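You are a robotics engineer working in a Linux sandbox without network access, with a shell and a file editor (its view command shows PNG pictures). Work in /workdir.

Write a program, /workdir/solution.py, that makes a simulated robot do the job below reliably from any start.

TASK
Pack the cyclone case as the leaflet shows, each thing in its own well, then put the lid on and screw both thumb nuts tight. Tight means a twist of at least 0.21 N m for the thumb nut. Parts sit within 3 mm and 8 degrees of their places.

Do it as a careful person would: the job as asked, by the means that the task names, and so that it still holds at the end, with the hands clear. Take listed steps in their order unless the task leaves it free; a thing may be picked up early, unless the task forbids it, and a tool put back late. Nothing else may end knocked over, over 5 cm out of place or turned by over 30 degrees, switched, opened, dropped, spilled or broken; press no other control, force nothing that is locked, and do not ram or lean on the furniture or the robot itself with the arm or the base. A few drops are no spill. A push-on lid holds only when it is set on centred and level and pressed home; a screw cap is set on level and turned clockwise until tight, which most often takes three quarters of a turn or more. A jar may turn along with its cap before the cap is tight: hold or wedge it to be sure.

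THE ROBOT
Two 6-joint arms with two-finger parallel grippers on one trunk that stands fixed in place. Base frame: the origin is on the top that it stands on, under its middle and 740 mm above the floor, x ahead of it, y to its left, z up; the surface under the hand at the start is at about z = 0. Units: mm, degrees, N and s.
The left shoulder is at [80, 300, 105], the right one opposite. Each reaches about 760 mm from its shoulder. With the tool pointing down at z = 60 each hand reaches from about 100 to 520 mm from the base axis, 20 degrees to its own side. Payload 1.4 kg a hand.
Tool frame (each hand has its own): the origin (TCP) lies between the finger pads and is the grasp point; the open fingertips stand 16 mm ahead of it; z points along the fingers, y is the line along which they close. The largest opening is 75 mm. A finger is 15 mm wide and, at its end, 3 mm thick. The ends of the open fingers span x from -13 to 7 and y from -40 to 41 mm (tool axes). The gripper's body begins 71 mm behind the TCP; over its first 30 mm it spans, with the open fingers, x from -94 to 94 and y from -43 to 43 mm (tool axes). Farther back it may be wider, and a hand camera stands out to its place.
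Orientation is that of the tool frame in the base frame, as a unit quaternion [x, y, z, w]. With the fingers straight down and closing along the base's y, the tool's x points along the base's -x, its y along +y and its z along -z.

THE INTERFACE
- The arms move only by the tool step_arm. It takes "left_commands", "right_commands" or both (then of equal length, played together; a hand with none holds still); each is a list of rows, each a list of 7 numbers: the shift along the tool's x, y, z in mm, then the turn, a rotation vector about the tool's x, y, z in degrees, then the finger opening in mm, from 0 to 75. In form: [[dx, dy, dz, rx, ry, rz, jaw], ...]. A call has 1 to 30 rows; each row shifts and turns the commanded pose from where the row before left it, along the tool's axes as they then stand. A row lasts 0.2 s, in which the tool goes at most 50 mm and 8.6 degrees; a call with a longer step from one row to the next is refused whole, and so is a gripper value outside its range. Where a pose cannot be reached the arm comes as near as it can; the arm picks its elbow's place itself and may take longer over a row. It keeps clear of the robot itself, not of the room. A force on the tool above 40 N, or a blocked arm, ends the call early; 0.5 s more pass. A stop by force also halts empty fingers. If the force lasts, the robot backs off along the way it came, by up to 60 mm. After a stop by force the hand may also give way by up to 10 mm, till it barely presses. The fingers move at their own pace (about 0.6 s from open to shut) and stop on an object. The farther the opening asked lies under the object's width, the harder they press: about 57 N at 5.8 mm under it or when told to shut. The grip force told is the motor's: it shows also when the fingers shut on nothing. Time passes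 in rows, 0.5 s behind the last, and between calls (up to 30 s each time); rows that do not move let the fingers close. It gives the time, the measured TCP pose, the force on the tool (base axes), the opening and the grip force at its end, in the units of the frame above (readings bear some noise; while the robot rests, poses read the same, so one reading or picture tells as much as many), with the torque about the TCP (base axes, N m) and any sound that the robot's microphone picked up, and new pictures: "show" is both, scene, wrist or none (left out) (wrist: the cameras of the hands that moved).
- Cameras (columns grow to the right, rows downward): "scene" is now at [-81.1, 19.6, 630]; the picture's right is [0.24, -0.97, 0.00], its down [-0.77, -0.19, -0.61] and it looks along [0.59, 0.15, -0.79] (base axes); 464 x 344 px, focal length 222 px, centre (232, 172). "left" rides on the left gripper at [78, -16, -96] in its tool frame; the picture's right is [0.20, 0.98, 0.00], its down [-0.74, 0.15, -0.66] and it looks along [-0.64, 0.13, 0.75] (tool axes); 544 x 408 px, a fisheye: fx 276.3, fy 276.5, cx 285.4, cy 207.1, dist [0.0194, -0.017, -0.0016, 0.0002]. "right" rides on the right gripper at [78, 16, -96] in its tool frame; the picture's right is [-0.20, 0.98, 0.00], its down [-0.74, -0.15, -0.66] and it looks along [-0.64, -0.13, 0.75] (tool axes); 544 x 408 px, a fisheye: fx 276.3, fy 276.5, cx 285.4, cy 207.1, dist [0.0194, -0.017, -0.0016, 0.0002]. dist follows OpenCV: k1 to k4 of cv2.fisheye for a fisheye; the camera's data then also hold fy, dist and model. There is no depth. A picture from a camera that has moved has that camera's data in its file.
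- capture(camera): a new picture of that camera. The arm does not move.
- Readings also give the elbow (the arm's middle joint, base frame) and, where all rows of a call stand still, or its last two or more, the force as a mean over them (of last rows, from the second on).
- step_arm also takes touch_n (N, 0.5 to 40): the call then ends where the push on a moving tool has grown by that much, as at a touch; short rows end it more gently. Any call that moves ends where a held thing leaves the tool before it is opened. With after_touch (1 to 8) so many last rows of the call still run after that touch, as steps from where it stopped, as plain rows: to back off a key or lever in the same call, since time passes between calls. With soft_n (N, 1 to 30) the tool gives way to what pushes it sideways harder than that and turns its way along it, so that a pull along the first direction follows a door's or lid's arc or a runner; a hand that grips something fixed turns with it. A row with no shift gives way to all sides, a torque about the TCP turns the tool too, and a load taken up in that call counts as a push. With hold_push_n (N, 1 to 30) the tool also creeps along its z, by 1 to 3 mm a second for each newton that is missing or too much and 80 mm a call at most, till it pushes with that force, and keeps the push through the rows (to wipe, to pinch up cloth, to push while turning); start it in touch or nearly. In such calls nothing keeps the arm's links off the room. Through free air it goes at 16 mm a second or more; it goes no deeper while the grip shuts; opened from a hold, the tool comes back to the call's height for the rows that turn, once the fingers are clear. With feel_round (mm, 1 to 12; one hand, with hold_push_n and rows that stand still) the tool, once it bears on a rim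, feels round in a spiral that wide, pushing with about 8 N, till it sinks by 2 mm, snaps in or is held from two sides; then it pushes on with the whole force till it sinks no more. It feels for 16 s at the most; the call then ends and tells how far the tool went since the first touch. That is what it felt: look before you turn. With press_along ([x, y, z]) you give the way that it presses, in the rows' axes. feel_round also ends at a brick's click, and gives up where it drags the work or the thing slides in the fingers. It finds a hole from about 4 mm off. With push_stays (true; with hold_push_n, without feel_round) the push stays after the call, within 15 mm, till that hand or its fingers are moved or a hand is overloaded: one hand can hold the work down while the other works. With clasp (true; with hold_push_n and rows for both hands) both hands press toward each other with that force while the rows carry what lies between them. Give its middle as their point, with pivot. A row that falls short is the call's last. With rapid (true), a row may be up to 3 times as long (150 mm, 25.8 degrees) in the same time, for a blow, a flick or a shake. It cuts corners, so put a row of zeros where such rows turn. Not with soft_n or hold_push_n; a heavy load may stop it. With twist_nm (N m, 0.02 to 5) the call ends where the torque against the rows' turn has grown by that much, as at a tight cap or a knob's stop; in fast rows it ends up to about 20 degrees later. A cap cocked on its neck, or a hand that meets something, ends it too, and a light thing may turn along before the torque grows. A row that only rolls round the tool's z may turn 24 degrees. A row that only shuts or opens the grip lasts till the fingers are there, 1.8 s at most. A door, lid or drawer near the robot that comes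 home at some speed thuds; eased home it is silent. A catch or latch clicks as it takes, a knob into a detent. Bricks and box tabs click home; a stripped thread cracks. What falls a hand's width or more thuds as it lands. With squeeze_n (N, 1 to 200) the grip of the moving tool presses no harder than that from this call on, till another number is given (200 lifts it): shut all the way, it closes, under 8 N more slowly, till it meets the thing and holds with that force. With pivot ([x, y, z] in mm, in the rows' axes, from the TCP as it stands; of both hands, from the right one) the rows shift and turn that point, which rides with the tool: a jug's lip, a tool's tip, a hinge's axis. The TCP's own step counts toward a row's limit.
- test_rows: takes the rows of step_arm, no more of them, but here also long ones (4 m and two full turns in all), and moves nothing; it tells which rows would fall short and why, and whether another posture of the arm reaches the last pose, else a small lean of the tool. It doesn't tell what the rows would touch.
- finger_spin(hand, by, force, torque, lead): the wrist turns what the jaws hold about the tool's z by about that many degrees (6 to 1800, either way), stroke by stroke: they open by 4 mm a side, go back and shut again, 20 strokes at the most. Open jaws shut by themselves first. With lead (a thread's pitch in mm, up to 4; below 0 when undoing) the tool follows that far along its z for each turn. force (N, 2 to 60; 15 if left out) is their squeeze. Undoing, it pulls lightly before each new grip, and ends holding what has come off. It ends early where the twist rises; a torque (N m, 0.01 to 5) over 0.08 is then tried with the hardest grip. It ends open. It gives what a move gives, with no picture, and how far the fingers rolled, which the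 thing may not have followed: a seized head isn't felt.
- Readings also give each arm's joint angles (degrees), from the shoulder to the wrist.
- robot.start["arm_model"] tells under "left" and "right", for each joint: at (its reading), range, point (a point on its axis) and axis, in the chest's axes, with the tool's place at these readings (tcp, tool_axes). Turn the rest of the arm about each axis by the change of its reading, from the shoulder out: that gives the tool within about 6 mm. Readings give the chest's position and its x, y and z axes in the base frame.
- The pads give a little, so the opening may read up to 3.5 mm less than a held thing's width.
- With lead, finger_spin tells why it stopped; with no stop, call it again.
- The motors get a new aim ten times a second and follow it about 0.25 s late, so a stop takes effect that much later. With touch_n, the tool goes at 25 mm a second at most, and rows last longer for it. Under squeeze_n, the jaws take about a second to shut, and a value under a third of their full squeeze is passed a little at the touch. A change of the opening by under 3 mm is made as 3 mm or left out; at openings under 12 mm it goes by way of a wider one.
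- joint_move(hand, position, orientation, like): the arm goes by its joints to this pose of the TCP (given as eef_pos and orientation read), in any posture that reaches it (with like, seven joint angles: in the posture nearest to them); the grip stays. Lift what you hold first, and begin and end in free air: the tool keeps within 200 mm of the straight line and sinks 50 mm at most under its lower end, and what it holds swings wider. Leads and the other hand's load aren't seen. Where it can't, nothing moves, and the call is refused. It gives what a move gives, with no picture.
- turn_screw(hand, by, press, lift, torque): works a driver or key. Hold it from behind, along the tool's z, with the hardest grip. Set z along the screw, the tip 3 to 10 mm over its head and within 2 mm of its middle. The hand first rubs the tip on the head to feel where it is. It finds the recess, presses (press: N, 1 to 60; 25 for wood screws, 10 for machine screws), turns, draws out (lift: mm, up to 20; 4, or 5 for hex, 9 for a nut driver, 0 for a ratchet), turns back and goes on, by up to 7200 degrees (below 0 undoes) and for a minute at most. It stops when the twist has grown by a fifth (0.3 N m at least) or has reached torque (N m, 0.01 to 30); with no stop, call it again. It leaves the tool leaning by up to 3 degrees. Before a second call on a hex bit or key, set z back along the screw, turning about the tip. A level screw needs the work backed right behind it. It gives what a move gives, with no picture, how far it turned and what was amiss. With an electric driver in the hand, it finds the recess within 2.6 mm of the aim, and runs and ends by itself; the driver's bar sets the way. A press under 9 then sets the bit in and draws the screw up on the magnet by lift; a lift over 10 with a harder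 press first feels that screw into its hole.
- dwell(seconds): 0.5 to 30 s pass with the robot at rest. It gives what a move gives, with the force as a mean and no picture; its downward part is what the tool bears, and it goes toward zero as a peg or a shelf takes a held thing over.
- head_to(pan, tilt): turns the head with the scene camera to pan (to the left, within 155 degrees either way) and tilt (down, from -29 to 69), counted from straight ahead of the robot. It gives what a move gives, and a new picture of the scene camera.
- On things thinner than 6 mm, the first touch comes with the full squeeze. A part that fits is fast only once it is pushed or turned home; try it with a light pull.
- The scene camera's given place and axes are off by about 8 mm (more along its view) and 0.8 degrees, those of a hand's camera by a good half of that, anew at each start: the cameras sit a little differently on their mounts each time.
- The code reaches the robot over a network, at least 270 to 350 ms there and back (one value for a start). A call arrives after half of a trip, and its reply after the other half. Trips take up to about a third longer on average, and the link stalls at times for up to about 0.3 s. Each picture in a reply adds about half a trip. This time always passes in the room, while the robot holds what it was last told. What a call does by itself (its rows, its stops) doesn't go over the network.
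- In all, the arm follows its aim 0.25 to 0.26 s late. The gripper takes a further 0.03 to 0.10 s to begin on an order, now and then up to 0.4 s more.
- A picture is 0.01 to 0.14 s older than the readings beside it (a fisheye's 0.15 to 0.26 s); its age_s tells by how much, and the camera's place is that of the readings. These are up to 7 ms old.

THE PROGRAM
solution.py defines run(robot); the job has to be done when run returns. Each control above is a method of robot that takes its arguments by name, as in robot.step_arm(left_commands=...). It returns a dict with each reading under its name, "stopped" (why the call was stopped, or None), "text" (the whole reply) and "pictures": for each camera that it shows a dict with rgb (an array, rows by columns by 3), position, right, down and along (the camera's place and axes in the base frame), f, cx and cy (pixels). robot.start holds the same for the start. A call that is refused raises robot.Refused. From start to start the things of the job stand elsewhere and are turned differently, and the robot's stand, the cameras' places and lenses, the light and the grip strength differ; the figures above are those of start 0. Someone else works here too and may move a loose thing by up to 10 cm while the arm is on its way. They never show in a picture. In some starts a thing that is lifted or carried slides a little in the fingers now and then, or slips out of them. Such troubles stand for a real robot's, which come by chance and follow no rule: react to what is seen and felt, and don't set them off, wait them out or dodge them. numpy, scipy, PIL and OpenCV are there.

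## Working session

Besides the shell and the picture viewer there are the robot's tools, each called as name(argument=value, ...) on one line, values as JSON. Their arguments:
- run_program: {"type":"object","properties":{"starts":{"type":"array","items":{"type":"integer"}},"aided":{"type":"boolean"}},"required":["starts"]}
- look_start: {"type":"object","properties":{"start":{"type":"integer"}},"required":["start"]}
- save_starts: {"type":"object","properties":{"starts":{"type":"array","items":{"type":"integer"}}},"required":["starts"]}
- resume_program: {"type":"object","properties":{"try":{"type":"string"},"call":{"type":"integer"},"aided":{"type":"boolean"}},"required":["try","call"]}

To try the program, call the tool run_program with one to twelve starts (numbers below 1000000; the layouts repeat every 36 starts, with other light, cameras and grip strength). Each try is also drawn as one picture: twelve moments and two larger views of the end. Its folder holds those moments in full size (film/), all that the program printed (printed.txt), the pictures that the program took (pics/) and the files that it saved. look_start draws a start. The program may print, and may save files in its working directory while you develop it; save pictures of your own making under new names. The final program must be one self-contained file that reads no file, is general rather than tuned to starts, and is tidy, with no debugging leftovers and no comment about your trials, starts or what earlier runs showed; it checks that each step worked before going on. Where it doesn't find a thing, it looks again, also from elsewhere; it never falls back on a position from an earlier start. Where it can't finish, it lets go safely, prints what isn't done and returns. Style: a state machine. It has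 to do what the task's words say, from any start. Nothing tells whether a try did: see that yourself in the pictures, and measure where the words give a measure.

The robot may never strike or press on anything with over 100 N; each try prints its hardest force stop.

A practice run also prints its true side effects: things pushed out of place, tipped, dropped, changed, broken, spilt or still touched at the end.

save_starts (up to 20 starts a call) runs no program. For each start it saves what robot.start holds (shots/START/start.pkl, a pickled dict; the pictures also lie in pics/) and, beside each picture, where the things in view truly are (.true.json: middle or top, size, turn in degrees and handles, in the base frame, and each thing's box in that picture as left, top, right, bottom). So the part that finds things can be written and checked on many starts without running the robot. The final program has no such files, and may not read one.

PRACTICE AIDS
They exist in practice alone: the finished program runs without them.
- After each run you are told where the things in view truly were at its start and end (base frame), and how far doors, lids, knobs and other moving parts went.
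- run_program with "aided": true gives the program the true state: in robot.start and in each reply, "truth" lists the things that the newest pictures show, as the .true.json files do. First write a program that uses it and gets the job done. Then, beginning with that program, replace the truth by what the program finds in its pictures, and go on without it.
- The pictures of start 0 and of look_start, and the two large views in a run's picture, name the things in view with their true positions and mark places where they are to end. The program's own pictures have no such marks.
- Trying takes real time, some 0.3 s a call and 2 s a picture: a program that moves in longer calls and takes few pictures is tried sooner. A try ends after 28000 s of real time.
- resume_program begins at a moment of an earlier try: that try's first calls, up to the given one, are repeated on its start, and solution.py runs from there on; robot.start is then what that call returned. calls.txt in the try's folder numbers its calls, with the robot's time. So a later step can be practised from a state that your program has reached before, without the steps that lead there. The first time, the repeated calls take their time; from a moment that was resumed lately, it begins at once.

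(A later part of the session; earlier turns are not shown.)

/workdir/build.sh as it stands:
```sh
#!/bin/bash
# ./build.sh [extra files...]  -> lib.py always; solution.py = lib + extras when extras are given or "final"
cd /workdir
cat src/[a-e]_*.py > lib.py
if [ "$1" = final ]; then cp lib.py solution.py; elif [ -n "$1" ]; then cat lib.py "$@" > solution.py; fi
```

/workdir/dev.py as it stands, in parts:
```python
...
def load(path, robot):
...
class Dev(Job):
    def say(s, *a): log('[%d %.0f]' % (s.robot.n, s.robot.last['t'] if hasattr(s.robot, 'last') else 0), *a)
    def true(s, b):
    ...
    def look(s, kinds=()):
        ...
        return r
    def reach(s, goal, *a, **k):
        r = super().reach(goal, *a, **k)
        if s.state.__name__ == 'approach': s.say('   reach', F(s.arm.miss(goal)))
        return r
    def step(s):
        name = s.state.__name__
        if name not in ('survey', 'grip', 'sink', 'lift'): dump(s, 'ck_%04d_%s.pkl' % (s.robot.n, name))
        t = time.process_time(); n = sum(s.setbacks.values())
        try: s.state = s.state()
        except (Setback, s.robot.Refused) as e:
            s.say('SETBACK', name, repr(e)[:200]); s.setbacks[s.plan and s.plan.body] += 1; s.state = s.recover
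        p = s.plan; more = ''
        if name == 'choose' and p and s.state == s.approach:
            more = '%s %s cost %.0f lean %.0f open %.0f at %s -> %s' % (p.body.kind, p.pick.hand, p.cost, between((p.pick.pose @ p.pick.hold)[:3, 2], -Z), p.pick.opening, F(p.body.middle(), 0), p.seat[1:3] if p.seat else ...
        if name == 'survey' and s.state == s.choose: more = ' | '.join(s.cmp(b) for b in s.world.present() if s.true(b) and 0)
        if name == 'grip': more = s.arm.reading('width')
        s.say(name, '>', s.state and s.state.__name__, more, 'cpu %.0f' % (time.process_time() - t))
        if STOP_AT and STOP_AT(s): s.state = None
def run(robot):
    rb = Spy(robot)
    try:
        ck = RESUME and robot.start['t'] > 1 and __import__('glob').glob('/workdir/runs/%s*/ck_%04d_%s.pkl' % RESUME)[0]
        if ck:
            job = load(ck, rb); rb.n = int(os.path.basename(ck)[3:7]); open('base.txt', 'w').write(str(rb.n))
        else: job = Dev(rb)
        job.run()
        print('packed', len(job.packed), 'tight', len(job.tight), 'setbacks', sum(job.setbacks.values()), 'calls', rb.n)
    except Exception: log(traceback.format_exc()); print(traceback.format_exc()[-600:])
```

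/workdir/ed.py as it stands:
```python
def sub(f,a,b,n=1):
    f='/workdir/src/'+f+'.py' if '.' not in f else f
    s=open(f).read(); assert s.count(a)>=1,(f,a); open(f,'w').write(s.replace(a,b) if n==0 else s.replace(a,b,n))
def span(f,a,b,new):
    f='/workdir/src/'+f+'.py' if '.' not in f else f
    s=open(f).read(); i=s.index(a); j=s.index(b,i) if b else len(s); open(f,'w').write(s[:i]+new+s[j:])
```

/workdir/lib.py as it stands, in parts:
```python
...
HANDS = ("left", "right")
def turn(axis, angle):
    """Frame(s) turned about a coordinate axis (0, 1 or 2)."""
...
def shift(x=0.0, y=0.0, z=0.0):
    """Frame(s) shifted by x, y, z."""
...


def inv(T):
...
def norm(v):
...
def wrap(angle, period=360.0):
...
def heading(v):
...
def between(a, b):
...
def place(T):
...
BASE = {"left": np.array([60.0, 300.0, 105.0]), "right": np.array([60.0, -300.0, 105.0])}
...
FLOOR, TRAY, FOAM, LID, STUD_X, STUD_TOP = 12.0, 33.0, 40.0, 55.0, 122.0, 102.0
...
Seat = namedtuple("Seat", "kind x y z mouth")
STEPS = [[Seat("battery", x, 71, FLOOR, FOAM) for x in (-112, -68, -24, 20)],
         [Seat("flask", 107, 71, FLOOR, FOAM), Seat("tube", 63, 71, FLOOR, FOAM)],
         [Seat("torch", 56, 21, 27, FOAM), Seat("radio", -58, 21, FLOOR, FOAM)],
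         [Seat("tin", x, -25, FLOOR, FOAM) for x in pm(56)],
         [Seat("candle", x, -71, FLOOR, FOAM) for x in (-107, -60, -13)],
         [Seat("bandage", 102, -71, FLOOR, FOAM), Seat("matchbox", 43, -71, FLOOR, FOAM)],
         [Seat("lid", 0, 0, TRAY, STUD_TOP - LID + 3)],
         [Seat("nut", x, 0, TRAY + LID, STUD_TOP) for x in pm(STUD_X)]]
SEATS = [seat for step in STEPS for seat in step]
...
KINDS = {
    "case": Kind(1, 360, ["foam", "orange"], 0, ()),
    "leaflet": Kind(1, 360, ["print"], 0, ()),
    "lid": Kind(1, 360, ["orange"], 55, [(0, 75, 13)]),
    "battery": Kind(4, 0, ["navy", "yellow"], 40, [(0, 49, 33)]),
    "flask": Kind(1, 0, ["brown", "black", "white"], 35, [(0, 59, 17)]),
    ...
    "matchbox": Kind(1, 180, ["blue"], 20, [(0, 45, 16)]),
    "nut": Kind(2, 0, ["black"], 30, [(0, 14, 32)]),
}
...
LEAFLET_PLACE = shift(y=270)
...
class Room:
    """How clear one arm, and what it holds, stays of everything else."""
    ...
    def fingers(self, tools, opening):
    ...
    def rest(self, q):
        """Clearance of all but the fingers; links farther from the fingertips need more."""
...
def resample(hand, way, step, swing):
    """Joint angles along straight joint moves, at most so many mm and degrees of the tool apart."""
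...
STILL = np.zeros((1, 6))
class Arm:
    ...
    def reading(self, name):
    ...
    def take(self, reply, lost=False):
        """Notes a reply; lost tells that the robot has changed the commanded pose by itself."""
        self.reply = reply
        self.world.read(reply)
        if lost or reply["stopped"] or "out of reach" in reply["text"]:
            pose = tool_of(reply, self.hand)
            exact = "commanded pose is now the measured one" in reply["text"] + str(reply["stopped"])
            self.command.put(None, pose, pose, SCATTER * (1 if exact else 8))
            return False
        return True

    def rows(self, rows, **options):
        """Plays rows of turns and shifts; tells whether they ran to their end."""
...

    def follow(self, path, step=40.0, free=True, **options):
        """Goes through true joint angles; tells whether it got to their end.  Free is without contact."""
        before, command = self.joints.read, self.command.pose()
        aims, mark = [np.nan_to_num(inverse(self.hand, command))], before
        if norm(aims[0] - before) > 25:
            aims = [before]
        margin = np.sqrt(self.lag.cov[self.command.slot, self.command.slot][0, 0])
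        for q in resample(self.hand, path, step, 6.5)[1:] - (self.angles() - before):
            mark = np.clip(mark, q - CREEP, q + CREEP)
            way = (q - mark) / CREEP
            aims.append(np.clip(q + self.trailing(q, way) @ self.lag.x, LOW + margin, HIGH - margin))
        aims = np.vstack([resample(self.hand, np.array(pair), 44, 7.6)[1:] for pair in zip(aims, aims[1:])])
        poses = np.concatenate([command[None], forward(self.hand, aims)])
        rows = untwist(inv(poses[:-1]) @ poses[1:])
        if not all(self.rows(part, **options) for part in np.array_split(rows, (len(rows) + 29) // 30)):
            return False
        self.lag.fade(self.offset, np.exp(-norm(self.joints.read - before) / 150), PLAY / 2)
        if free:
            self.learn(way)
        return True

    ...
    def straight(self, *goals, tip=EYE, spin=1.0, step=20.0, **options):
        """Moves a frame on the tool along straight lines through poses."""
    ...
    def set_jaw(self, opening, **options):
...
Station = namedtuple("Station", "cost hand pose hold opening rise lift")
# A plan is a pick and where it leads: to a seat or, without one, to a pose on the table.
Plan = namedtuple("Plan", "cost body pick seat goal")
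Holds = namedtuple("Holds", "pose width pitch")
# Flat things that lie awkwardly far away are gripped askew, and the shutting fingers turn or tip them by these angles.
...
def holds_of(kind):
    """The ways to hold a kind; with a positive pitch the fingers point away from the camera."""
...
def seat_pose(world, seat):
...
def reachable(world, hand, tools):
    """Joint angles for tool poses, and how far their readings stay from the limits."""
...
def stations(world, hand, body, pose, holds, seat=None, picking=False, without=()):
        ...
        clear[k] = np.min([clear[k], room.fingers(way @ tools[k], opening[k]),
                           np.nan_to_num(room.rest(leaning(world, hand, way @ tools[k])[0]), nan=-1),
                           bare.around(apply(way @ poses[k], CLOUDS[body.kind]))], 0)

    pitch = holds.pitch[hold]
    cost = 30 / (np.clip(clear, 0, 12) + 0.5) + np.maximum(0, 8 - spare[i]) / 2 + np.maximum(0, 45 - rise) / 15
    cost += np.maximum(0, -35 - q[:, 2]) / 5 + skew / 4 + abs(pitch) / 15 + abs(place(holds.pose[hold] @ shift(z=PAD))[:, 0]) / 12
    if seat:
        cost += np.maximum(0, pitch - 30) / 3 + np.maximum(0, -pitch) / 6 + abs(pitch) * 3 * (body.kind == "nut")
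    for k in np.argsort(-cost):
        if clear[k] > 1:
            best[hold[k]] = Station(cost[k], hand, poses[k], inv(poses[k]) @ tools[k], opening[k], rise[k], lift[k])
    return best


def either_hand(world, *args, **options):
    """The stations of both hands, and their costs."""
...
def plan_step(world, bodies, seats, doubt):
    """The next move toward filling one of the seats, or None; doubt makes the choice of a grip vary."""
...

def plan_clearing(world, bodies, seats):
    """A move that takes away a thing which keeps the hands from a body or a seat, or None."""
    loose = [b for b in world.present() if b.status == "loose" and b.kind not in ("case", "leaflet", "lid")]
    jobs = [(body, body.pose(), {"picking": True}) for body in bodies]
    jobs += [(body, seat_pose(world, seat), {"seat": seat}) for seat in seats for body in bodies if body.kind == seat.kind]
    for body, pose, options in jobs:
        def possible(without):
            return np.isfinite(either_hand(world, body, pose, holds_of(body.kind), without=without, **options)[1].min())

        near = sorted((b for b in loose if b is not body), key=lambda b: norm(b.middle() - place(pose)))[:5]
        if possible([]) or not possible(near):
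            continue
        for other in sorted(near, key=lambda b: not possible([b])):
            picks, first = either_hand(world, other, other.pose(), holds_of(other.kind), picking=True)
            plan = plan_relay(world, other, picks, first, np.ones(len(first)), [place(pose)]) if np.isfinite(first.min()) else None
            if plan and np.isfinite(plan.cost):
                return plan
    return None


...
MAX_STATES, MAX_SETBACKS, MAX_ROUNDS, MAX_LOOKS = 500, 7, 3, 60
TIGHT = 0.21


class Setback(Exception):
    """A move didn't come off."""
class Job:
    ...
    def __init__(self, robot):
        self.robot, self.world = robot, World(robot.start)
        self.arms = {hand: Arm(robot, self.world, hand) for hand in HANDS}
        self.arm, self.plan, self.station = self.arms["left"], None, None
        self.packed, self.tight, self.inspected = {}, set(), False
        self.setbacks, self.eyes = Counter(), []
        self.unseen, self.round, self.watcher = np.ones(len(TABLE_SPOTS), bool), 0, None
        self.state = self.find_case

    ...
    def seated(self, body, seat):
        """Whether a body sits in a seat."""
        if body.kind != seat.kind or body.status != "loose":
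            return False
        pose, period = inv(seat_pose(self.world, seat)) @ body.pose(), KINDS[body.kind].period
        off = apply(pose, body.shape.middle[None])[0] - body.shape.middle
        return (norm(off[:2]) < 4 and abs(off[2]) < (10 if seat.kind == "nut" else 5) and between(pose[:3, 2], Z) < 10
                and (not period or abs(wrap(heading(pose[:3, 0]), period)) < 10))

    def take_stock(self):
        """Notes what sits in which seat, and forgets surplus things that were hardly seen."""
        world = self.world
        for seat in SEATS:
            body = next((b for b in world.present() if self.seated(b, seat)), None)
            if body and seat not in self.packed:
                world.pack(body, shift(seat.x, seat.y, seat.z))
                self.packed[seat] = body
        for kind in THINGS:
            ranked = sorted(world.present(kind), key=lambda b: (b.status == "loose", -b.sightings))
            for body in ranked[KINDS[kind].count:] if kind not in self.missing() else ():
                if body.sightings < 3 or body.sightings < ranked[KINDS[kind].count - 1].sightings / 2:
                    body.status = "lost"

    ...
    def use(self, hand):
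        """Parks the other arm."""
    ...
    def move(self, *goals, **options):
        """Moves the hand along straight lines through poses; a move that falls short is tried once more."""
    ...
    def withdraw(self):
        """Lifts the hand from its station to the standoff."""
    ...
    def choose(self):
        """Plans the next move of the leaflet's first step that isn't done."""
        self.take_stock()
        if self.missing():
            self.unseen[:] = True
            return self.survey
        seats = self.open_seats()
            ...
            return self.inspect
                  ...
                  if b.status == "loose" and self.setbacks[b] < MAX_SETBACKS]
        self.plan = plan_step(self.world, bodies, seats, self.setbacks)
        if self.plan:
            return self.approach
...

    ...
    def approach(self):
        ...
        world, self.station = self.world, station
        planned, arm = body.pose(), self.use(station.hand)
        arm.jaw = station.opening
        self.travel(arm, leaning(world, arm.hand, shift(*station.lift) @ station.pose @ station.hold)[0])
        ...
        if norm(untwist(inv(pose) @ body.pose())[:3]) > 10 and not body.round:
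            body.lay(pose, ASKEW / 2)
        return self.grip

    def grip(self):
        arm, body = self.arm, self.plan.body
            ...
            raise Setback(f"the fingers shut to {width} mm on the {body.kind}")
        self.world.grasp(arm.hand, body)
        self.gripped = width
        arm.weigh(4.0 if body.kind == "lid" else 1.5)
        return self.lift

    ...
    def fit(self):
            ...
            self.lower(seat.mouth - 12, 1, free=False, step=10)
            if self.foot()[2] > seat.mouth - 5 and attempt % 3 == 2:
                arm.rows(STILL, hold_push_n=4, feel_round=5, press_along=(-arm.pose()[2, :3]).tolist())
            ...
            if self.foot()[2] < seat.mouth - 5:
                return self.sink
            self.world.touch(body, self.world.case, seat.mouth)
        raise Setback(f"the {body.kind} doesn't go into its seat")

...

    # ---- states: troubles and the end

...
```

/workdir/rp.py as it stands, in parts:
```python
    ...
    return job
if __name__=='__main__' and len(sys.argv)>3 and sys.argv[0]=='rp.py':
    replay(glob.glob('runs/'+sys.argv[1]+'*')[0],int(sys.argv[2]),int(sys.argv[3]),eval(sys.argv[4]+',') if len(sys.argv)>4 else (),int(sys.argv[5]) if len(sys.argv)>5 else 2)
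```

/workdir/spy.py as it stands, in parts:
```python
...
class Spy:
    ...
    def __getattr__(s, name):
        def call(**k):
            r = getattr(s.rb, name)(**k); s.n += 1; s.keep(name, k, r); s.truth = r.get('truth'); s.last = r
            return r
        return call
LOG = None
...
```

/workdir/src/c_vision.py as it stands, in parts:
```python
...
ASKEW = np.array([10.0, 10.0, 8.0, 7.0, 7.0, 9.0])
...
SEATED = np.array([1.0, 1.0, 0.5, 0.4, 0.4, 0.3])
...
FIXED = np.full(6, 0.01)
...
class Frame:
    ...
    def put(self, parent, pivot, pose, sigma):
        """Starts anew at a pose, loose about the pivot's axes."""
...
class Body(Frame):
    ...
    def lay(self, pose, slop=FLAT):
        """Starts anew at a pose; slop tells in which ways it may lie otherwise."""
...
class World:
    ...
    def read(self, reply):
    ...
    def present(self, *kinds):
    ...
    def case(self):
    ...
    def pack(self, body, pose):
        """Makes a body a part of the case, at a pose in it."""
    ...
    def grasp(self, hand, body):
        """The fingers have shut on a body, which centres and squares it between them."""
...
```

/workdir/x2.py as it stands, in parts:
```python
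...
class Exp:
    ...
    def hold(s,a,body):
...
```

```bash
cd /workdir; tail -n +24 runs/021_start2/log.txt | cut -c1-420 | head -70
```

```text
[441 875] approach > grip  cpu 0
[442 876] grip > lift 13.8 cpu 0
[444 879]    look lid held fit 2.5 233/266 
[444 879] lift > carry  cpu 0
[446 886]    look lid held fit 3.1 235/273 
[446 886] carry > watch  cpu 0
[449 893]    look lid held fit 3.1 238/272 
[449 893] watch > fit  cpu 1
[450 896]    lower 57 foot [-0.5 -1.8 55.6] tilt 0.4 F [-0 -1 -2]
[452 898]    look lid held fit 3.0 231/270 err [-0.9 0.6 -1.5] tilt 1/1
[454 901]    lower 55 foot [0.0 0.4 55.3] tilt 0.1 F [4 -4 -1]
[455 902]    lower 38 foot [-0.7 -0.2 39.3] tilt 0.2 F [3 -3 -1]
[455 902] fit > sink  cpu 1
[456 903]    lower 31 foot [-0.4 0.8 33.4] tilt 0.1 F [3 -4 -0]
[458 906]    look lid held fit 3.0 241/272 err [-0.3 0.2 -1.9] tilt 0/0
[458 906] sink > release  cpu 1
[462 912]    look lid loose fit 2.8 53/89 err [0.0 0.0 -2.0] tilt 0/0
[462 912] release > choose  cpu 1
[462 912] choose > approach nut right cost 7 lean 0 open 54 at [307 -161 11] -> (122.0, 0) cpu 1
[466 929]    look nut loose fit 2.6 44/59 err [0.4 0.0 -0.1] tilt 0/0
[467 932]    reach [0.2 -0.2 -0.2 -2.0 0.5 -1.6]
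[468 932]    look nut loose fit 3.0 47/59 err [0.3 0.1 -0.1] tilt 0/0
[469 934]    reach [0.1 -0.2 0.2 1.2 1.5 0.3]
[469 934] approach > grip  cpu 1
[470 936] grip > lift 30.6 cpu 0
[472 939]    look nut held fit 1.0 22/46 err [0.3 1.7 0.8] tilt 0/0
[472 939] lift > carry  cpu 0
[474 943]    look nut held fit 2.5 27/45 err [-0.6 0.4 0.6] tilt 1/0
[474 943] carry > fit  cpu 0
[476 946]    lower 109 foot [0.7 0.6 108.9] tilt 0.1 F [2 1 1]
[477 947]    look nut held fit 2.1 24/44 err [-0.1 0.4 -0.2] tilt 0/0
[477 947]    hover true [123.0 0.0 120.0] z [109.0, 131.0] yaw 40.0 tilt 0 case [368.0, 85.0] -135.0 | foot [0.9 0.4 108.8] F [0.6, 0.8, 1.4] M [-0.01, 0.07, 0.07] w 30.6 30.2 roll -106.0 None []
[479 949]    lower 107 foot [-0.3 0.3 106.7] tilt 0.1 F [-1 -0 -0]
[480 950]    look nut held fit 2.2 22/43 err [-0.2 0.8 -0.4] tilt 0/0
[480 950]    trim true [122.3 -0.7 118.0] z [107.0, 129.0] yaw 40.0 tilt 0 case [368.0, 85.0] -135.0 | foot [0.1 0.1 106.6] F [0.4, -1.8, -0.1] M [0.04, 0.03, -0.03] w 30.6 30.5 roll -106.3 None []
[481 952]    lower 100 foot [0.0 -0.0 100.1] tilt 0.1 F [1 0 2]
[481 952]    down -2 true [122.3 -0.7 111.0] z [100.0, 123.0] yaw 40.0 tilt 0 case [368.0, 85.0] -135.0 | foot [0.0 -0.0 100.1] F [1.3, 0.5, 2.3] M [-0.01, 0.05, 0.01] w 30.6 30.9 roll -106.2 None []
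[482 953]    lower 95 foot [-0.1 0.8 96.2] tilt 0.2 F [-0 1 1]
[482 953]    down -7 true [122.3 -0.7 108.0] z [97.0, 119.0] yaw 40.0 tilt 0 case [368.0, 85.0] -135.0 | foot [-0.1 0.8 96.2] F [-0.5, 0.8, 1.4] M [-0.05, 0.02, -0.02] w 30.6 30.6 roll -106.3 None []
[483 954]    lower 90 foot [-0.1 0.2 95.2] tilt 0.1 F [2 1 7]
[483 954]    down -12 true [122.3 -0.7 106.0] z [95.0, 118.0] yaw 41.0 tilt 0 case [368.0, 85.0] -135.0 | foot [-0.1 0.2 95.2] F [1.6, 1.4, 7.3] M [0.23, 0.14, -0.02] w 30.6 30.5 roll -106.2 None []
[484 955]    look nut held fit 2.4 16/33 err [-0.7 1.6 1.3] tilt 5/0
[484 955]    looked true [122.3 -0.7 106.0] z [95.0, 117.0] yaw 41.0 tilt 0 case [368.0, 85.0] -135.0 | foot [-0.8 1.7 96.3] F [0.7, 3.1, 5.5] M [-0.04, 0.1, -0.03] w 30.6 30.2 roll -106.2 None []
[485 959]    stir true [122.3 -0.7 106.0] z [95.0, 118.0] yaw 42.0 tilt 0 case [368.0, 85.0] -135.0 | foot [-0.5 1.1 95.4] F [-2.4, -2.5, 0.7] M [-0.07, -0.03, 0.02] w 30.5 29.5 roll -108.3 None []
[486 962]    turn true [122.3 -0.7 106.0] z [95.0, 117.0] yaw -7.0 tilt 0 case [368.0, 85.0] -135.0 | foot [0.1 2.9 94.3] F [-3.5, -4.2, 0.3] M [-0.14, 0.09, 0.08] w 30.4 29.8 roll -59.1 None []
[487 964]    turn true [122.3 -0.7 106.0] z [95.0, 117.0] yaw -56.0 tilt 0 case [368.0, 85.0] -135.0 | foot [1.4 1.6 93.8] F [-4.2, -3.0, 1.2] M [-0.09, -0.03, 0.12] w 30.4 29.4 roll -12.4 None []
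[488 967]    turn true [122.3 -0.7 106.0] z [95.0, 117.0] yaw -105.0 tilt 0 case [368.0, 85.0] -135.0 | foot [1.4 0.7 93.7] F [1.1, 3.7, 4.0] M [0.02, -0.13, 0.07] w 30.4 30.2 roll 33.4 None []
[489 968]    open true [122.3 -0.7 106.0] z [95.0, 117.0] yaw -105.0 tilt 0 case [368.0, 85.0] -135.0 | foot [3.4 0.9 89.6] F [0.8, 3.5, 0.9] M [-0.06, 0.03, 0.02] w 42.4 0.0 roll 33.4 None []
[490 974]    back true [122.3 -0.7 106.0] z [95.0, 117.0] yaw -105.0 tilt 0 case [368.0, 85.0] -135.0 | foot [-0.3 -1.1 88.0] F [3.0, 3.9, 1.5] M [0.04, 0.0, -0.06] w 42.4 0.0 roll -109.7 None []
[491 976]    shut true [122.3 -0.7 106.0] z [95.0, 117.0] yaw -105.0 tilt 0 case [368.0, 85.0] -135.0 | foot [1.4 -1.3 88.0] F [1.5, 0.5, 0.1] M [0.02, 0.07, 0.0] w 31.4 13.7 roll -110.0 None []
[492 982]    turn true [122.3 -0.7 105.0] z [94.0, 116.0] yaw 107.0 tilt 0 case [368.0, 85.0] -135.0 | foot [-1.1 1.7 86.2] F [3.2, 4.0, 2.6] M [0.05, 0.06, 0.15] w 31.4 14.4 roll 32.0 None []
[493 983]    open true [122.3 -0.7 105.0] z [94.0, 116.0] yaw 107.0 tilt 0 case [368.0, 85.0] -135.0 | foot [-0.2 2.0 86.5] F [2.5, 4.1, 1.5] M [0.02, -0.01, 0.04] w 42.4 0.1 roll 32.5 None []
[494 989]    back true [122.3 -0.7 105.0] z [94.0, 116.0] yaw 107.0 tilt 0 case [368.0, 85.0] -135.0 | foot [0.6 1.2 87.2] F [2.8, 4.6, 2.2] M [0.02, 0.01, -0.04] w 42.4 0.1 roll -110.2 None []
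[495 991]    shut true [122.3 -0.7 105.0] z [94.0, 116.0] yaw 107.0 tilt 0 case [368.0, 85.0] -135.0 | foot [-0.1 -0.1 87.2] F [4.6, 4.7, 1.9] M [0.02, 0.06, 0.03] w 30.4 15.3 roll -110.7 None []
[496 1001]    turn true [122.3 -0.7 105.0] z [94.0, 116.0] yaw -43.0 tilt 0 case [368.0, 85.0] -135.0 | foot [0.4 0.9 86.6] F [4.5, 6.7, 4.5] M [-0.33, 0.05, 0.19] w 30.2 14.9 roll 31.5 None []
[497 1002]    open true [122.3 -0.7 105.0] z [94.0, 116.0] yaw -43.0 tilt 0 case [368.0, 85.0] -135.0 | foot [-0.0 0.5 86.2] F [1.6, 1.7, 2.7] M [-0.04, 0.02, 0.07] w 42.2 0.0 roll 31.8 None []
[498 1022]    spin true [122.3 -0.7 105.0] z [94.0, 116.0] yaw -103.0 tilt 0 case [368.0, 85.0] -135.0 | foot [1.3 1.8 85.0] F [0.3, -2.3, -1.5] M [-0.07, 0.19, 0.13] w 35.5 11.9 roll 112.0 the grip shut on nothing ['fingers rolled: 60.0', 'strokes: 1', 'stopped: the grip shut on nothing']
[500 1024]    look nut held fit 2.7 38/57 err [1.0 0.9 -1.0] tilt 4/0
[500 1024] fit > None  cpu 1
```

```bash
cd /workdir
python - <<'E'
from ed import *
sub('b_zkit','''[Seat("nut", x, 0, TRAY + LID, STUD_TOP) for''','''[Seat("nut", x, 0, STUD_TOP - 7, STUD_TOP) for''')
sub('b_zkit','30, [(0, 14, 32)]','30, [(0, 16, 32)]')
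sub('d_plan','''# A plan is a pick and where it leads: to a seat or, without one, to a pose on the table.
Plan = namedtuple("Plan", "cost body pick seat goal")''','''# A plan is a pick and where it leads: to a seat or, without one, to a pose on the table.
# For a nut on its stud it has a stroke instead: the clockwise angles from the pick between which the hand turns.
Plan = namedtuple("Plan", "cost body pick seat goal stroke", defaults=[None])''')
sub('d_plan',' + abs(pitch) * 3 * (body.kind == "nut")','')
sub('d_plan','''def plan_clearing(''','''def plan_screwing(world, body, seat):
    """The hand and hold that give a nut on its stud the longest stroke, or None."""
    holds, angles, plans = holds_of("nut"), np.arange(-230, 231, 10), []
    holds = Holds(*(column[abs(holds.pitch) <= 30] for column in holds))
    for pick in filter(None, either_hand(world, body, seat_pose(world, seat) @ shift(z=-4), holds, picking=True)[0]):
        tools, room = pick.pose @ turn(2, -angles) @ pick.hold, Room(world, pick.hand, [body])
        q, spare = reachable(world, pick.hand, tools)
        free = (spare > 3) & (np.minimum(room.rest(np.nan_to_num(q)), room.fingers(tools, pick.opening)) > 3)
        first = angles[~free & (angles < 0)].max(initial=angles[0]) + 10
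        last = min(angles[~free & (angles > 0)].min(initial=angles[-1]) - 10, first + 190)
        if last - first >= 40:
            plans.append(Plan(pick.cost + 3000 / (last - first), body, pick, seat, None, (first, last)))
    return min(plans, key=lambda plan: plan.cost, default=None)


def plan_clearing(''')
f='e_job'
sub(f,'TIGHT = 0.21\n','TWIST, MAX_TURN = 0.35, 4500\n')
sub(f,'self.packed, self.tight, self.inspected = {}, set(), False','self.packed, self.turned, self.inspected = {}, Counter(), False')
sub(f,'abs(off[2]) < (10 if seat.kind == "nut" else 5) and','-12 < off[2] < 5 and')
sub(f,'            if body and seat not in self.packed:\n','            if body and seat not in self.packed and seat.kind != "nut":\n')
sub(f,'''        self.plan = plan_step(self.world, bodies, seats, self.setbacks)
''','''        started = [(b, seat) for b in bodies for seat in seats if self.seated(b, seat)]
        self.plan = plan_screwing(self.world, *started[0]) if started else plan_step(self.world, bodies, seats, self.setbacks)
''')
sub(f,'''        planned, arm = body.pose(), self.use(station.hand)
''','''        planned, arm = body.pose(), self.use(station.hand)
''')
sub(f,'''            body.lay(pose, ASKEW / 2)
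        return self.grip
''','''            body.lay(pose, ASKEW / 2)
        return self.screw if self.plan.stroke else self.grip
''')
span(f,'    def grip(self):','        self.world.grasp(','''    def shut(self):
        """Shuts the fingers on the thing, and checks by their opening that they have it."""
        arm, kind = self.arm, self.plan.body.kind
        arm.set_jaw(0, squeeze_n=KINDS[kind].squeeze)
        self.gripped = arm.reading("width")
        if min(abs(self.gripped + 1.5 - hold[2]) for hold in KINDS[kind].holds) > 5:
            arm.set_jaw(self.station.opening)
            raise Setback(f"the fingers shut to {self.gripped} mm on the {kind}")

    def grip(self):
        arm, body = self.arm, self.plan.body
        self.shut()
''')
sub(f,'        self.gripped = width\n','')
sub(f,'seat.mouth - 5','seat.mouth - 4',0)
sub(f,'''                return self.sink
''','''                return self.release if seat.kind == "nut" else self.sink
''')
sub(f,'''    # ---- states: troubles and the end''','''    # ---- states: screwing

    def wound(self):
        """The clockwise angle of the hand about the stud, from its station."""
        middle = np.mean(self.plan.stroke)
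        pose = inv(self.station.pose) @ self.arm.pose() @ inv(self.station.hold)
        return middle + wrap(-heading(pose[:3, 0]) - middle)

    def arc(self, angle, depth=0.0):
        """Poses that turn the hand about the stud to an angle, some mm below its station."""
        start, station = self.wound(), self.station
        offset = (place(seat_pose(self.world, self.plan.seat)) - place(station.pose)) * (1, 1, 0) - depth * Z
        return shift(*offset) @ station.pose @ turn(2, -np.linspace(start, angle, 2 + int(abs(angle - start) / 12))[1:]) @ station.hold

    def stroke(self, **options):
        """Turns the nut on by one stroke; gives the angle, and whether the twist has ended it."""
        arm, (first, last) = self.arm, self.plan.stroke
        self.move(*self.arc(first))
        self.shut()
        start = self.wound()
        arm.straight(*self.arc(last, 3), free=False, twist_nm=TWIST, **options)
        stopped, angle = arm.reply["stopped"], self.wound() - start
        arm.set_jaw(self.station.opening)
        self.turned[self.plan.body] += max(angle, 10)
        if stopped and "twist" not in stopped:
            raise Setback(stopped)
        return angle, bool(stopped)

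    def screw(self):
        if self.turned[self.plan.body] > MAX_TURN:
            self.turned[self.plan.body] = MAX_TURN / 2
            raise Setback("the nut doesn't get tight")
        return self.tighten if self.stroke()[1] else self.screw

    def tighten(self):
        """The nut is tight if a slow stroke meets the full twist at once, and it then shows down on the lid."""
        body, seat, world = self.plan.body, self.plan.seat, self.world
        angle, stopped = self.stroke(swing=2.5)
        if not stopped or angle > 20:
            return self.screw
        self.move(*self.arc(0))
        home = shift(seat.x, seat.y, TRAY + LID)
        body.put(world.case, world.case.pose() @ home, world.case.pose() @ home, SEATED)
        self.withdraw()
        self.look()
        if not self.seated(body, seat._replace(z=TRAY + LID - 1)):
            raise Setback("the nut isn't down on the lid")
        world.pack(body, home)
        self.packed[seat] = body
        return self.choose

    # ---- states: troubles and the end''')
sub('d_move','def follow(self, path, step=40.0, free=True, **options):','def follow(self, path, step=40.0, swing=6.5, free=True, **options):')
sub('d_move','resample(self.hand, path, step, 6.5)','resample(self.hand, path, step, swing)')
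sub('dev.py',"len(job.tight), ","dict(job.turned).values(), ")
sub('dev.py',"not in ('survey', 'grip', 'sink', 'lift')","not in ('survey', 'grip', 'sink', 'lift', 'screw')")
sub('dev.py',"    def reach(s, goal","""    def stroke(s, **k):
        r = super().stroke(**k); t = s.true(s.plan.body)
        s.say('   stroke %.0f' % r[0], s.plan.stroke, 'w', s.gripped, t and (t['foot_top_z'], t['yaw'], t['tilt']), 'case', s.true(s.world.case) and [s.true(s.world.case)[k] for k in ('centre', 'yaw')], *s.robot.twisted)
        return r
    def reach(s, goal""")
sub('spy.py',"            return r\n        return call","""            h = 'left' if 'left_commands' in k else 'right'
            if 'twist_nm' in k: s.twisted = r[h + '_moment'], r[h + '_contact_force'], r['stopped'], r.get('sound')
            return r
        return call""")
E
cat > x6.py <<'E'
RESUME=('018',416,'choose')
STOP_AT=lambda j: j.robot.n>750 or sum(j.setbacks.values())>8
_step=Dev.step
def step(s):
    if not hasattr(s,'turned'): s.turned=Counter()
    if s.state.__name__=='release' and s.plan.seat and s.plan.seat.kind=='nut': s.arm.rows(STILL,show='scene')
    _step(s)
Dev.step=step
E
./build.sh spy.py dev.py x6.py; cat > t.py <<'E'
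exec(open('rp.py').read().split("if __name__")[0])
job=load('runs/021_start2/ck_0462_choose.pkl',None);w=job.world;job.take_stock()
b=w.present('nut')[0]
for seat in STEPS[-1]:
    b.lay(seat_pose(w,seat));t=time.time();p=plan_screwing(w,b,seat);print(p.cost,p.pick.hand,p.stroke,between((p.pick.pose@p.pick.hold)[:3,2],-Z),p.pick.opening,p.pick.rise,time.time()-t)
for dx in (0,20,40,60):
    w.case.put(None,*[shift(403+dx,120-dx)@turn(2,-135)]*2,FIXED);w.present('leaflet')[0].lay(w.case.pose()@LEAFLET_PLACE)
    for seat in STEPS[-1]:
        b.lay(seat_pose(w,seat));p=plan_screwing(w,b,seat);print(dx,[int(norm((b.middle()-BASE[h])[:2])) for h in HANDS],p and (p.cost,p.pick.hand,p.stroke,between((p.pick.pose@p.pick.hold)[:3,2],-Z),p.pick.opening,p.pick.rise))
E
python t.py
```

```text
23.710553545191075 left (np.int64(-20), np.int64(140)) 14.918113593299164 54.0 30 0.205413818359375
19.444340940847695 right (np.int64(-10), np.int64(180)) 0.09362784069395105 54.0 30 0.4905259609222412
0 [439, 663] (np.float64(25.442869812861257), 'left', (np.int64(-60), np.int64(90)), np.float64(20.00000000031485), np.float64(54.0), np.int64(30))
0 [369, 421] (np.float64(19.44434094084769), 'left', (np.int64(-210), np.int64(-20)), np.float64(0.00011459665254114654), np.float64(54.0), np.int64(30))
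20 [463, 662] (np.float64(27.342967822213325), 'left', (np.int64(-100), np.int64(40)), np.float64(25.00000000024577), np.float64(54.0), np.int64(30))
20 [398, 418] (np.float64(20.262494401600193), 'left', (np.int64(-100), np.int64(90)), np.float64(10.000000000649868), np.float64(54.0), np.int64(30))
40 [487, 661] (np.float64(30.914396393641898), 'left', (np.int64(-50), np.int64(70)), np.float64(25.00000000024577), np.float64(54.0), np.int64(30))
40 [426, 417] (np.float64(21.139687384056337), 'right', (np.int64(-90), np.int64(90)), np.float64(10.000000000649868), np.float64(54.0), np.int64(30))
60 [512, 662] (np.float64(33.64169323383203), 'left', (np.int64(-50), np.int64(60)), np.float64(30.000000000198483), np.float64(54.0), np.int64(30))
60 [454, 418] (np.float64(20.262494401600193), 'right', (np.int64(-140), np.int64(50)), np.float64(10.000000000649868), np.float64(54.0), np.int64(30))
```

```bash
cd /workdir && wc -l src/*.py && cat x6.py dev.py spy.py
```

```text
   156 src/a_geom.py
    28 src/b_colours.py
   132 src/b_model.py
   128 src/b_zkit.py
   677 src/c_vision.py
   242 src/d_move.py
   196 src/d_plan.py
   500 src/e_job.py
  2059 total
RESUME=('018',416,'choose')
STOP_AT=lambda j: j.robot.n>750 or sum(j.setbacks.values())>8
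_step=Dev.step
def step(s):
    if not hasattr(s,'turned'): s.turned=Counter()
    if s.state.__name__=='release' and s.plan.seat and s.plan.seat.kind=='nut': s.arm.rows(STILL,show='scene')
    _step(s)
Dev.step=step
import sys, types, os, io, json
STOP_AT = RESUME = None
def _pid(o):
    if isinstance(o, Shape):
        for k, v in SHAPES.items():
            if v is o: return ('shape', k)
        for k, v in enumerate(FINGERS):
            if v is o: return ('finger', k)
    if isinstance(o, Spy): return ('robot', 0)
    if isinstance(o, type) and globals().get(o.__name__) is o and o.__module__ == __name__: return ('class', o.__name__)
def dump(job, path):
    with open(path, 'wb') as f:
        p = pickle.Pickler(f, 2); p.persistent_id = _pid
        def red(o): return (getattr, (o.__self__, o.__func__.__name__))
        p.dispatch_table = {types.MethodType: red}
        d = dict(job.__dict__); d['state'] = job.state.__name__; p.dump(d)
def load(path, robot):
    u = pickle.Unpickler(open(path, 'rb'))
    u.persistent_load = lambda k: {'shape': SHAPES.get, 'finger': lambda i: FINGERS[i], 'robot': lambda _: robot, 'class': globals().get}[k[0]](k[1])
    job = Dev.__new__(Dev); job.__dict__.update(u.load()); job.state = getattr(job, job.state); return job
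def F(v, n=1): return '[' + ' '.join('%.*f' % (n, x) for x in np.ravel(v)) + ']'
class Dev(Job):
    def say(s, *a): log('[%d %.0f]' % (s.robot.n, s.robot.last['t'] if hasattr(s.robot, 'last') else 0), *a)
    def true(s, b):
        c = [t for t in s.robot.truth or [] if NAME.get(t['name']) == b.kind]
        return min(c, key=lambda t: norm(np.array(t['centre']) - b.middle())) if c else None
    def cmp(s, b):
        c = s.true(s.world.case)
        if c: s.C = tpose(c)
        t = s.true(b); f = b.fit; o = '%s %s ' % (b.kind, b.status) + ('fit %.1f %.0f/%d ' % (f.gain / f.area, f.support, f.marks) if f else 'unseen ')
        if not t or not hasattr(s, 'C'): return o
        e = apply(inv(s.world.case.pose()), b.middle()[None])[0]; tt = apply(inv(s.C), np.array([t['centre']]))[0]
        return o + 'err %s tilt %.0f/%s' % (F(e - tt), between(b.pose()[:3, 2], Z), t['tilt'])
    def look(s, kinds=()):
        t = time.process_time(); before = set(s.world.present()); v = super().look(kinds); now = set(s.world.present())
        s.say('   look', s.cmp(s.plan.body) if s.plan and s.state.__name__ not in ('survey', 'inspect') else '', *['+' + b.kind + F(b.middle(), 0) for b in now - before], *['-' + b.kind for b in before - now])
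        return v
    def lower(s, height, *a, **k):
        r = super().lower(height, *a, **k)
        if s.plan.seat: s.say('   lower %.0f foot' % height, F(s.foot()), 'tilt %.1f' % between(s.plan.body.pose()[:3, 2], Z), 'F', F(s.arm.reading('contact_force'), 0))
        return r
    def stroke(s, **k):
        r = super().stroke(**k); t = s.true(s.plan.body)
        s.say('   stroke %.0f' % r[0], s.plan.stroke, 'w', s.gripped, t and (t['foot_top_z'], t['yaw'], t['tilt']), 'case', s.true(s.world.case) and [s.true(s.world.case)[k] for k in ('centre', 'yaw')], *s.robot.twisted)
        return r
    def reach(s, goal, *a, **k):
        r = super().reach(goal, *a, **k)
        if s.state.__name__ == 'approach': s.say('   reach', F(s.arm.miss(goal)))
        return r
    def step(s):
        name = s.state.__name__
        if name not in ('survey', 'grip', 'sink', 'lift', 'screw'): dump(s, 'ck_%04d_%s.pkl' % (s.robot.n, name))
        t = time.process_time(); n = sum(s.setbacks.values())
        try: s.state = s.state()
        except (Setback, s.robot.Refused) as e:
            s.say('SETBACK', name, repr(e)[:200]); s.setbacks[s.plan and s.plan.body] += 1; s.state = s.recover
        p = s.plan; more = ''
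        if name == 'choose' and p and s.state == s.approach:
            more = '%s %s cost %.0f lean %.0f open %.0f at %s -> %s' % (p.body.kind, p.pick.hand, p.cost, between((p.pick.pose @ p.pick.hold)[:3, 2], -Z), p.pick.opening, F(p.body.middle(), 0), p.seat[1:3] if p.seat else 'table' + F(place(p.goal), 0))
        if name == 'survey' and s.state == s.choose: more = ' | '.join(s.cmp(b) for b in s.world.present() if s.true(b) and 0)
        if name == 'grip': more = s.arm.reading('width')
        s.say(name, '>', s.state and s.state.__name__, more, 'cpu %.0f' % (time.process_time() - t))
        if STOP_AT and STOP_AT(s): s.state = None
def run(robot):
    rb = Spy(robot)
    try:
        ck = RESUME and robot.start['t'] > 1 and __import__('glob').glob('/workdir/runs/%s*/ck_%04d_%s.pkl' % RESUME)[0]
        if ck:
            job = load(ck, rb); rb.n = int(os.path.basename(ck)[3:7]); open('base.txt', 'w').write(str(rb.n))
        else: job = Dev(rb)
        job.run()
        print('packed', len(job.packed), 'tight', dict(job.turned).values(), 'setbacks', sum(job.setbacks.values()), 'calls', rb.n)
    except Exception: log(traceback.format_exc()); print(traceback.format_exc()[-600:])


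# ---- dev only
import pickle, time, traceback
np.set_printoptions(precision=2, suppress=True, linewidth=170)
NAME = {'cyclone case': 'case', 'large battery': 'battery', 'tablet tube': 'tube', 'antiseptic flask': 'flask', 'pocket radio': 'radio', 'pocket torch': 'torch', 'flat sardine tin': 'tin', 'storm candle': 'candle', 'storm matchbox': 'matchbox', 'bandage roll': 'bandage', 'orange lid': 'lid', 'thumb nut': 'nut'}
def tpose(t): return shift(t['centre'][0], t['centre'][1], t['foot_top_z'][0]) @ turn(2, t['yaw'])
class Spy:
    def __init__(s, robot):
        s.rb = robot; s.start = robot.start; s.Refused = robot.Refused; s.f = open('calls.pkl', 'wb'); s.n = 0; s.keep('start', {}, robot.start); s.truth = robot.start.get('truth'); s.last = robot.start
    def keep(s, name, k, r):
        r = dict(r); r['pictures'] = {c: {a: b for a, b in p.items() if a != 'rgb'} for c, p in r.get('pictures', {}).items()}
        pickle.dump((name, k, r), s.f); s.f.flush()
    def __getattr__(s, name):
        def call(**k):
            r = getattr(s.rb, name)(**k); s.n += 1; s.keep(name, k, r); s.truth = r.get('truth'); s.last = r
            h = 'left' if 'left_commands' in k else 'right'
            if 'twist_nm' in k: s.twisted = r[h + '_moment'], r[h + '_contact_force'], r['stopped'], r.get('sound')
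            return r
        return call
LOG = None
def log(*a):
    global LOG
    LOG = LOG or open('log.txt', 'w'); print(*a, file=LOG, flush=True)
```

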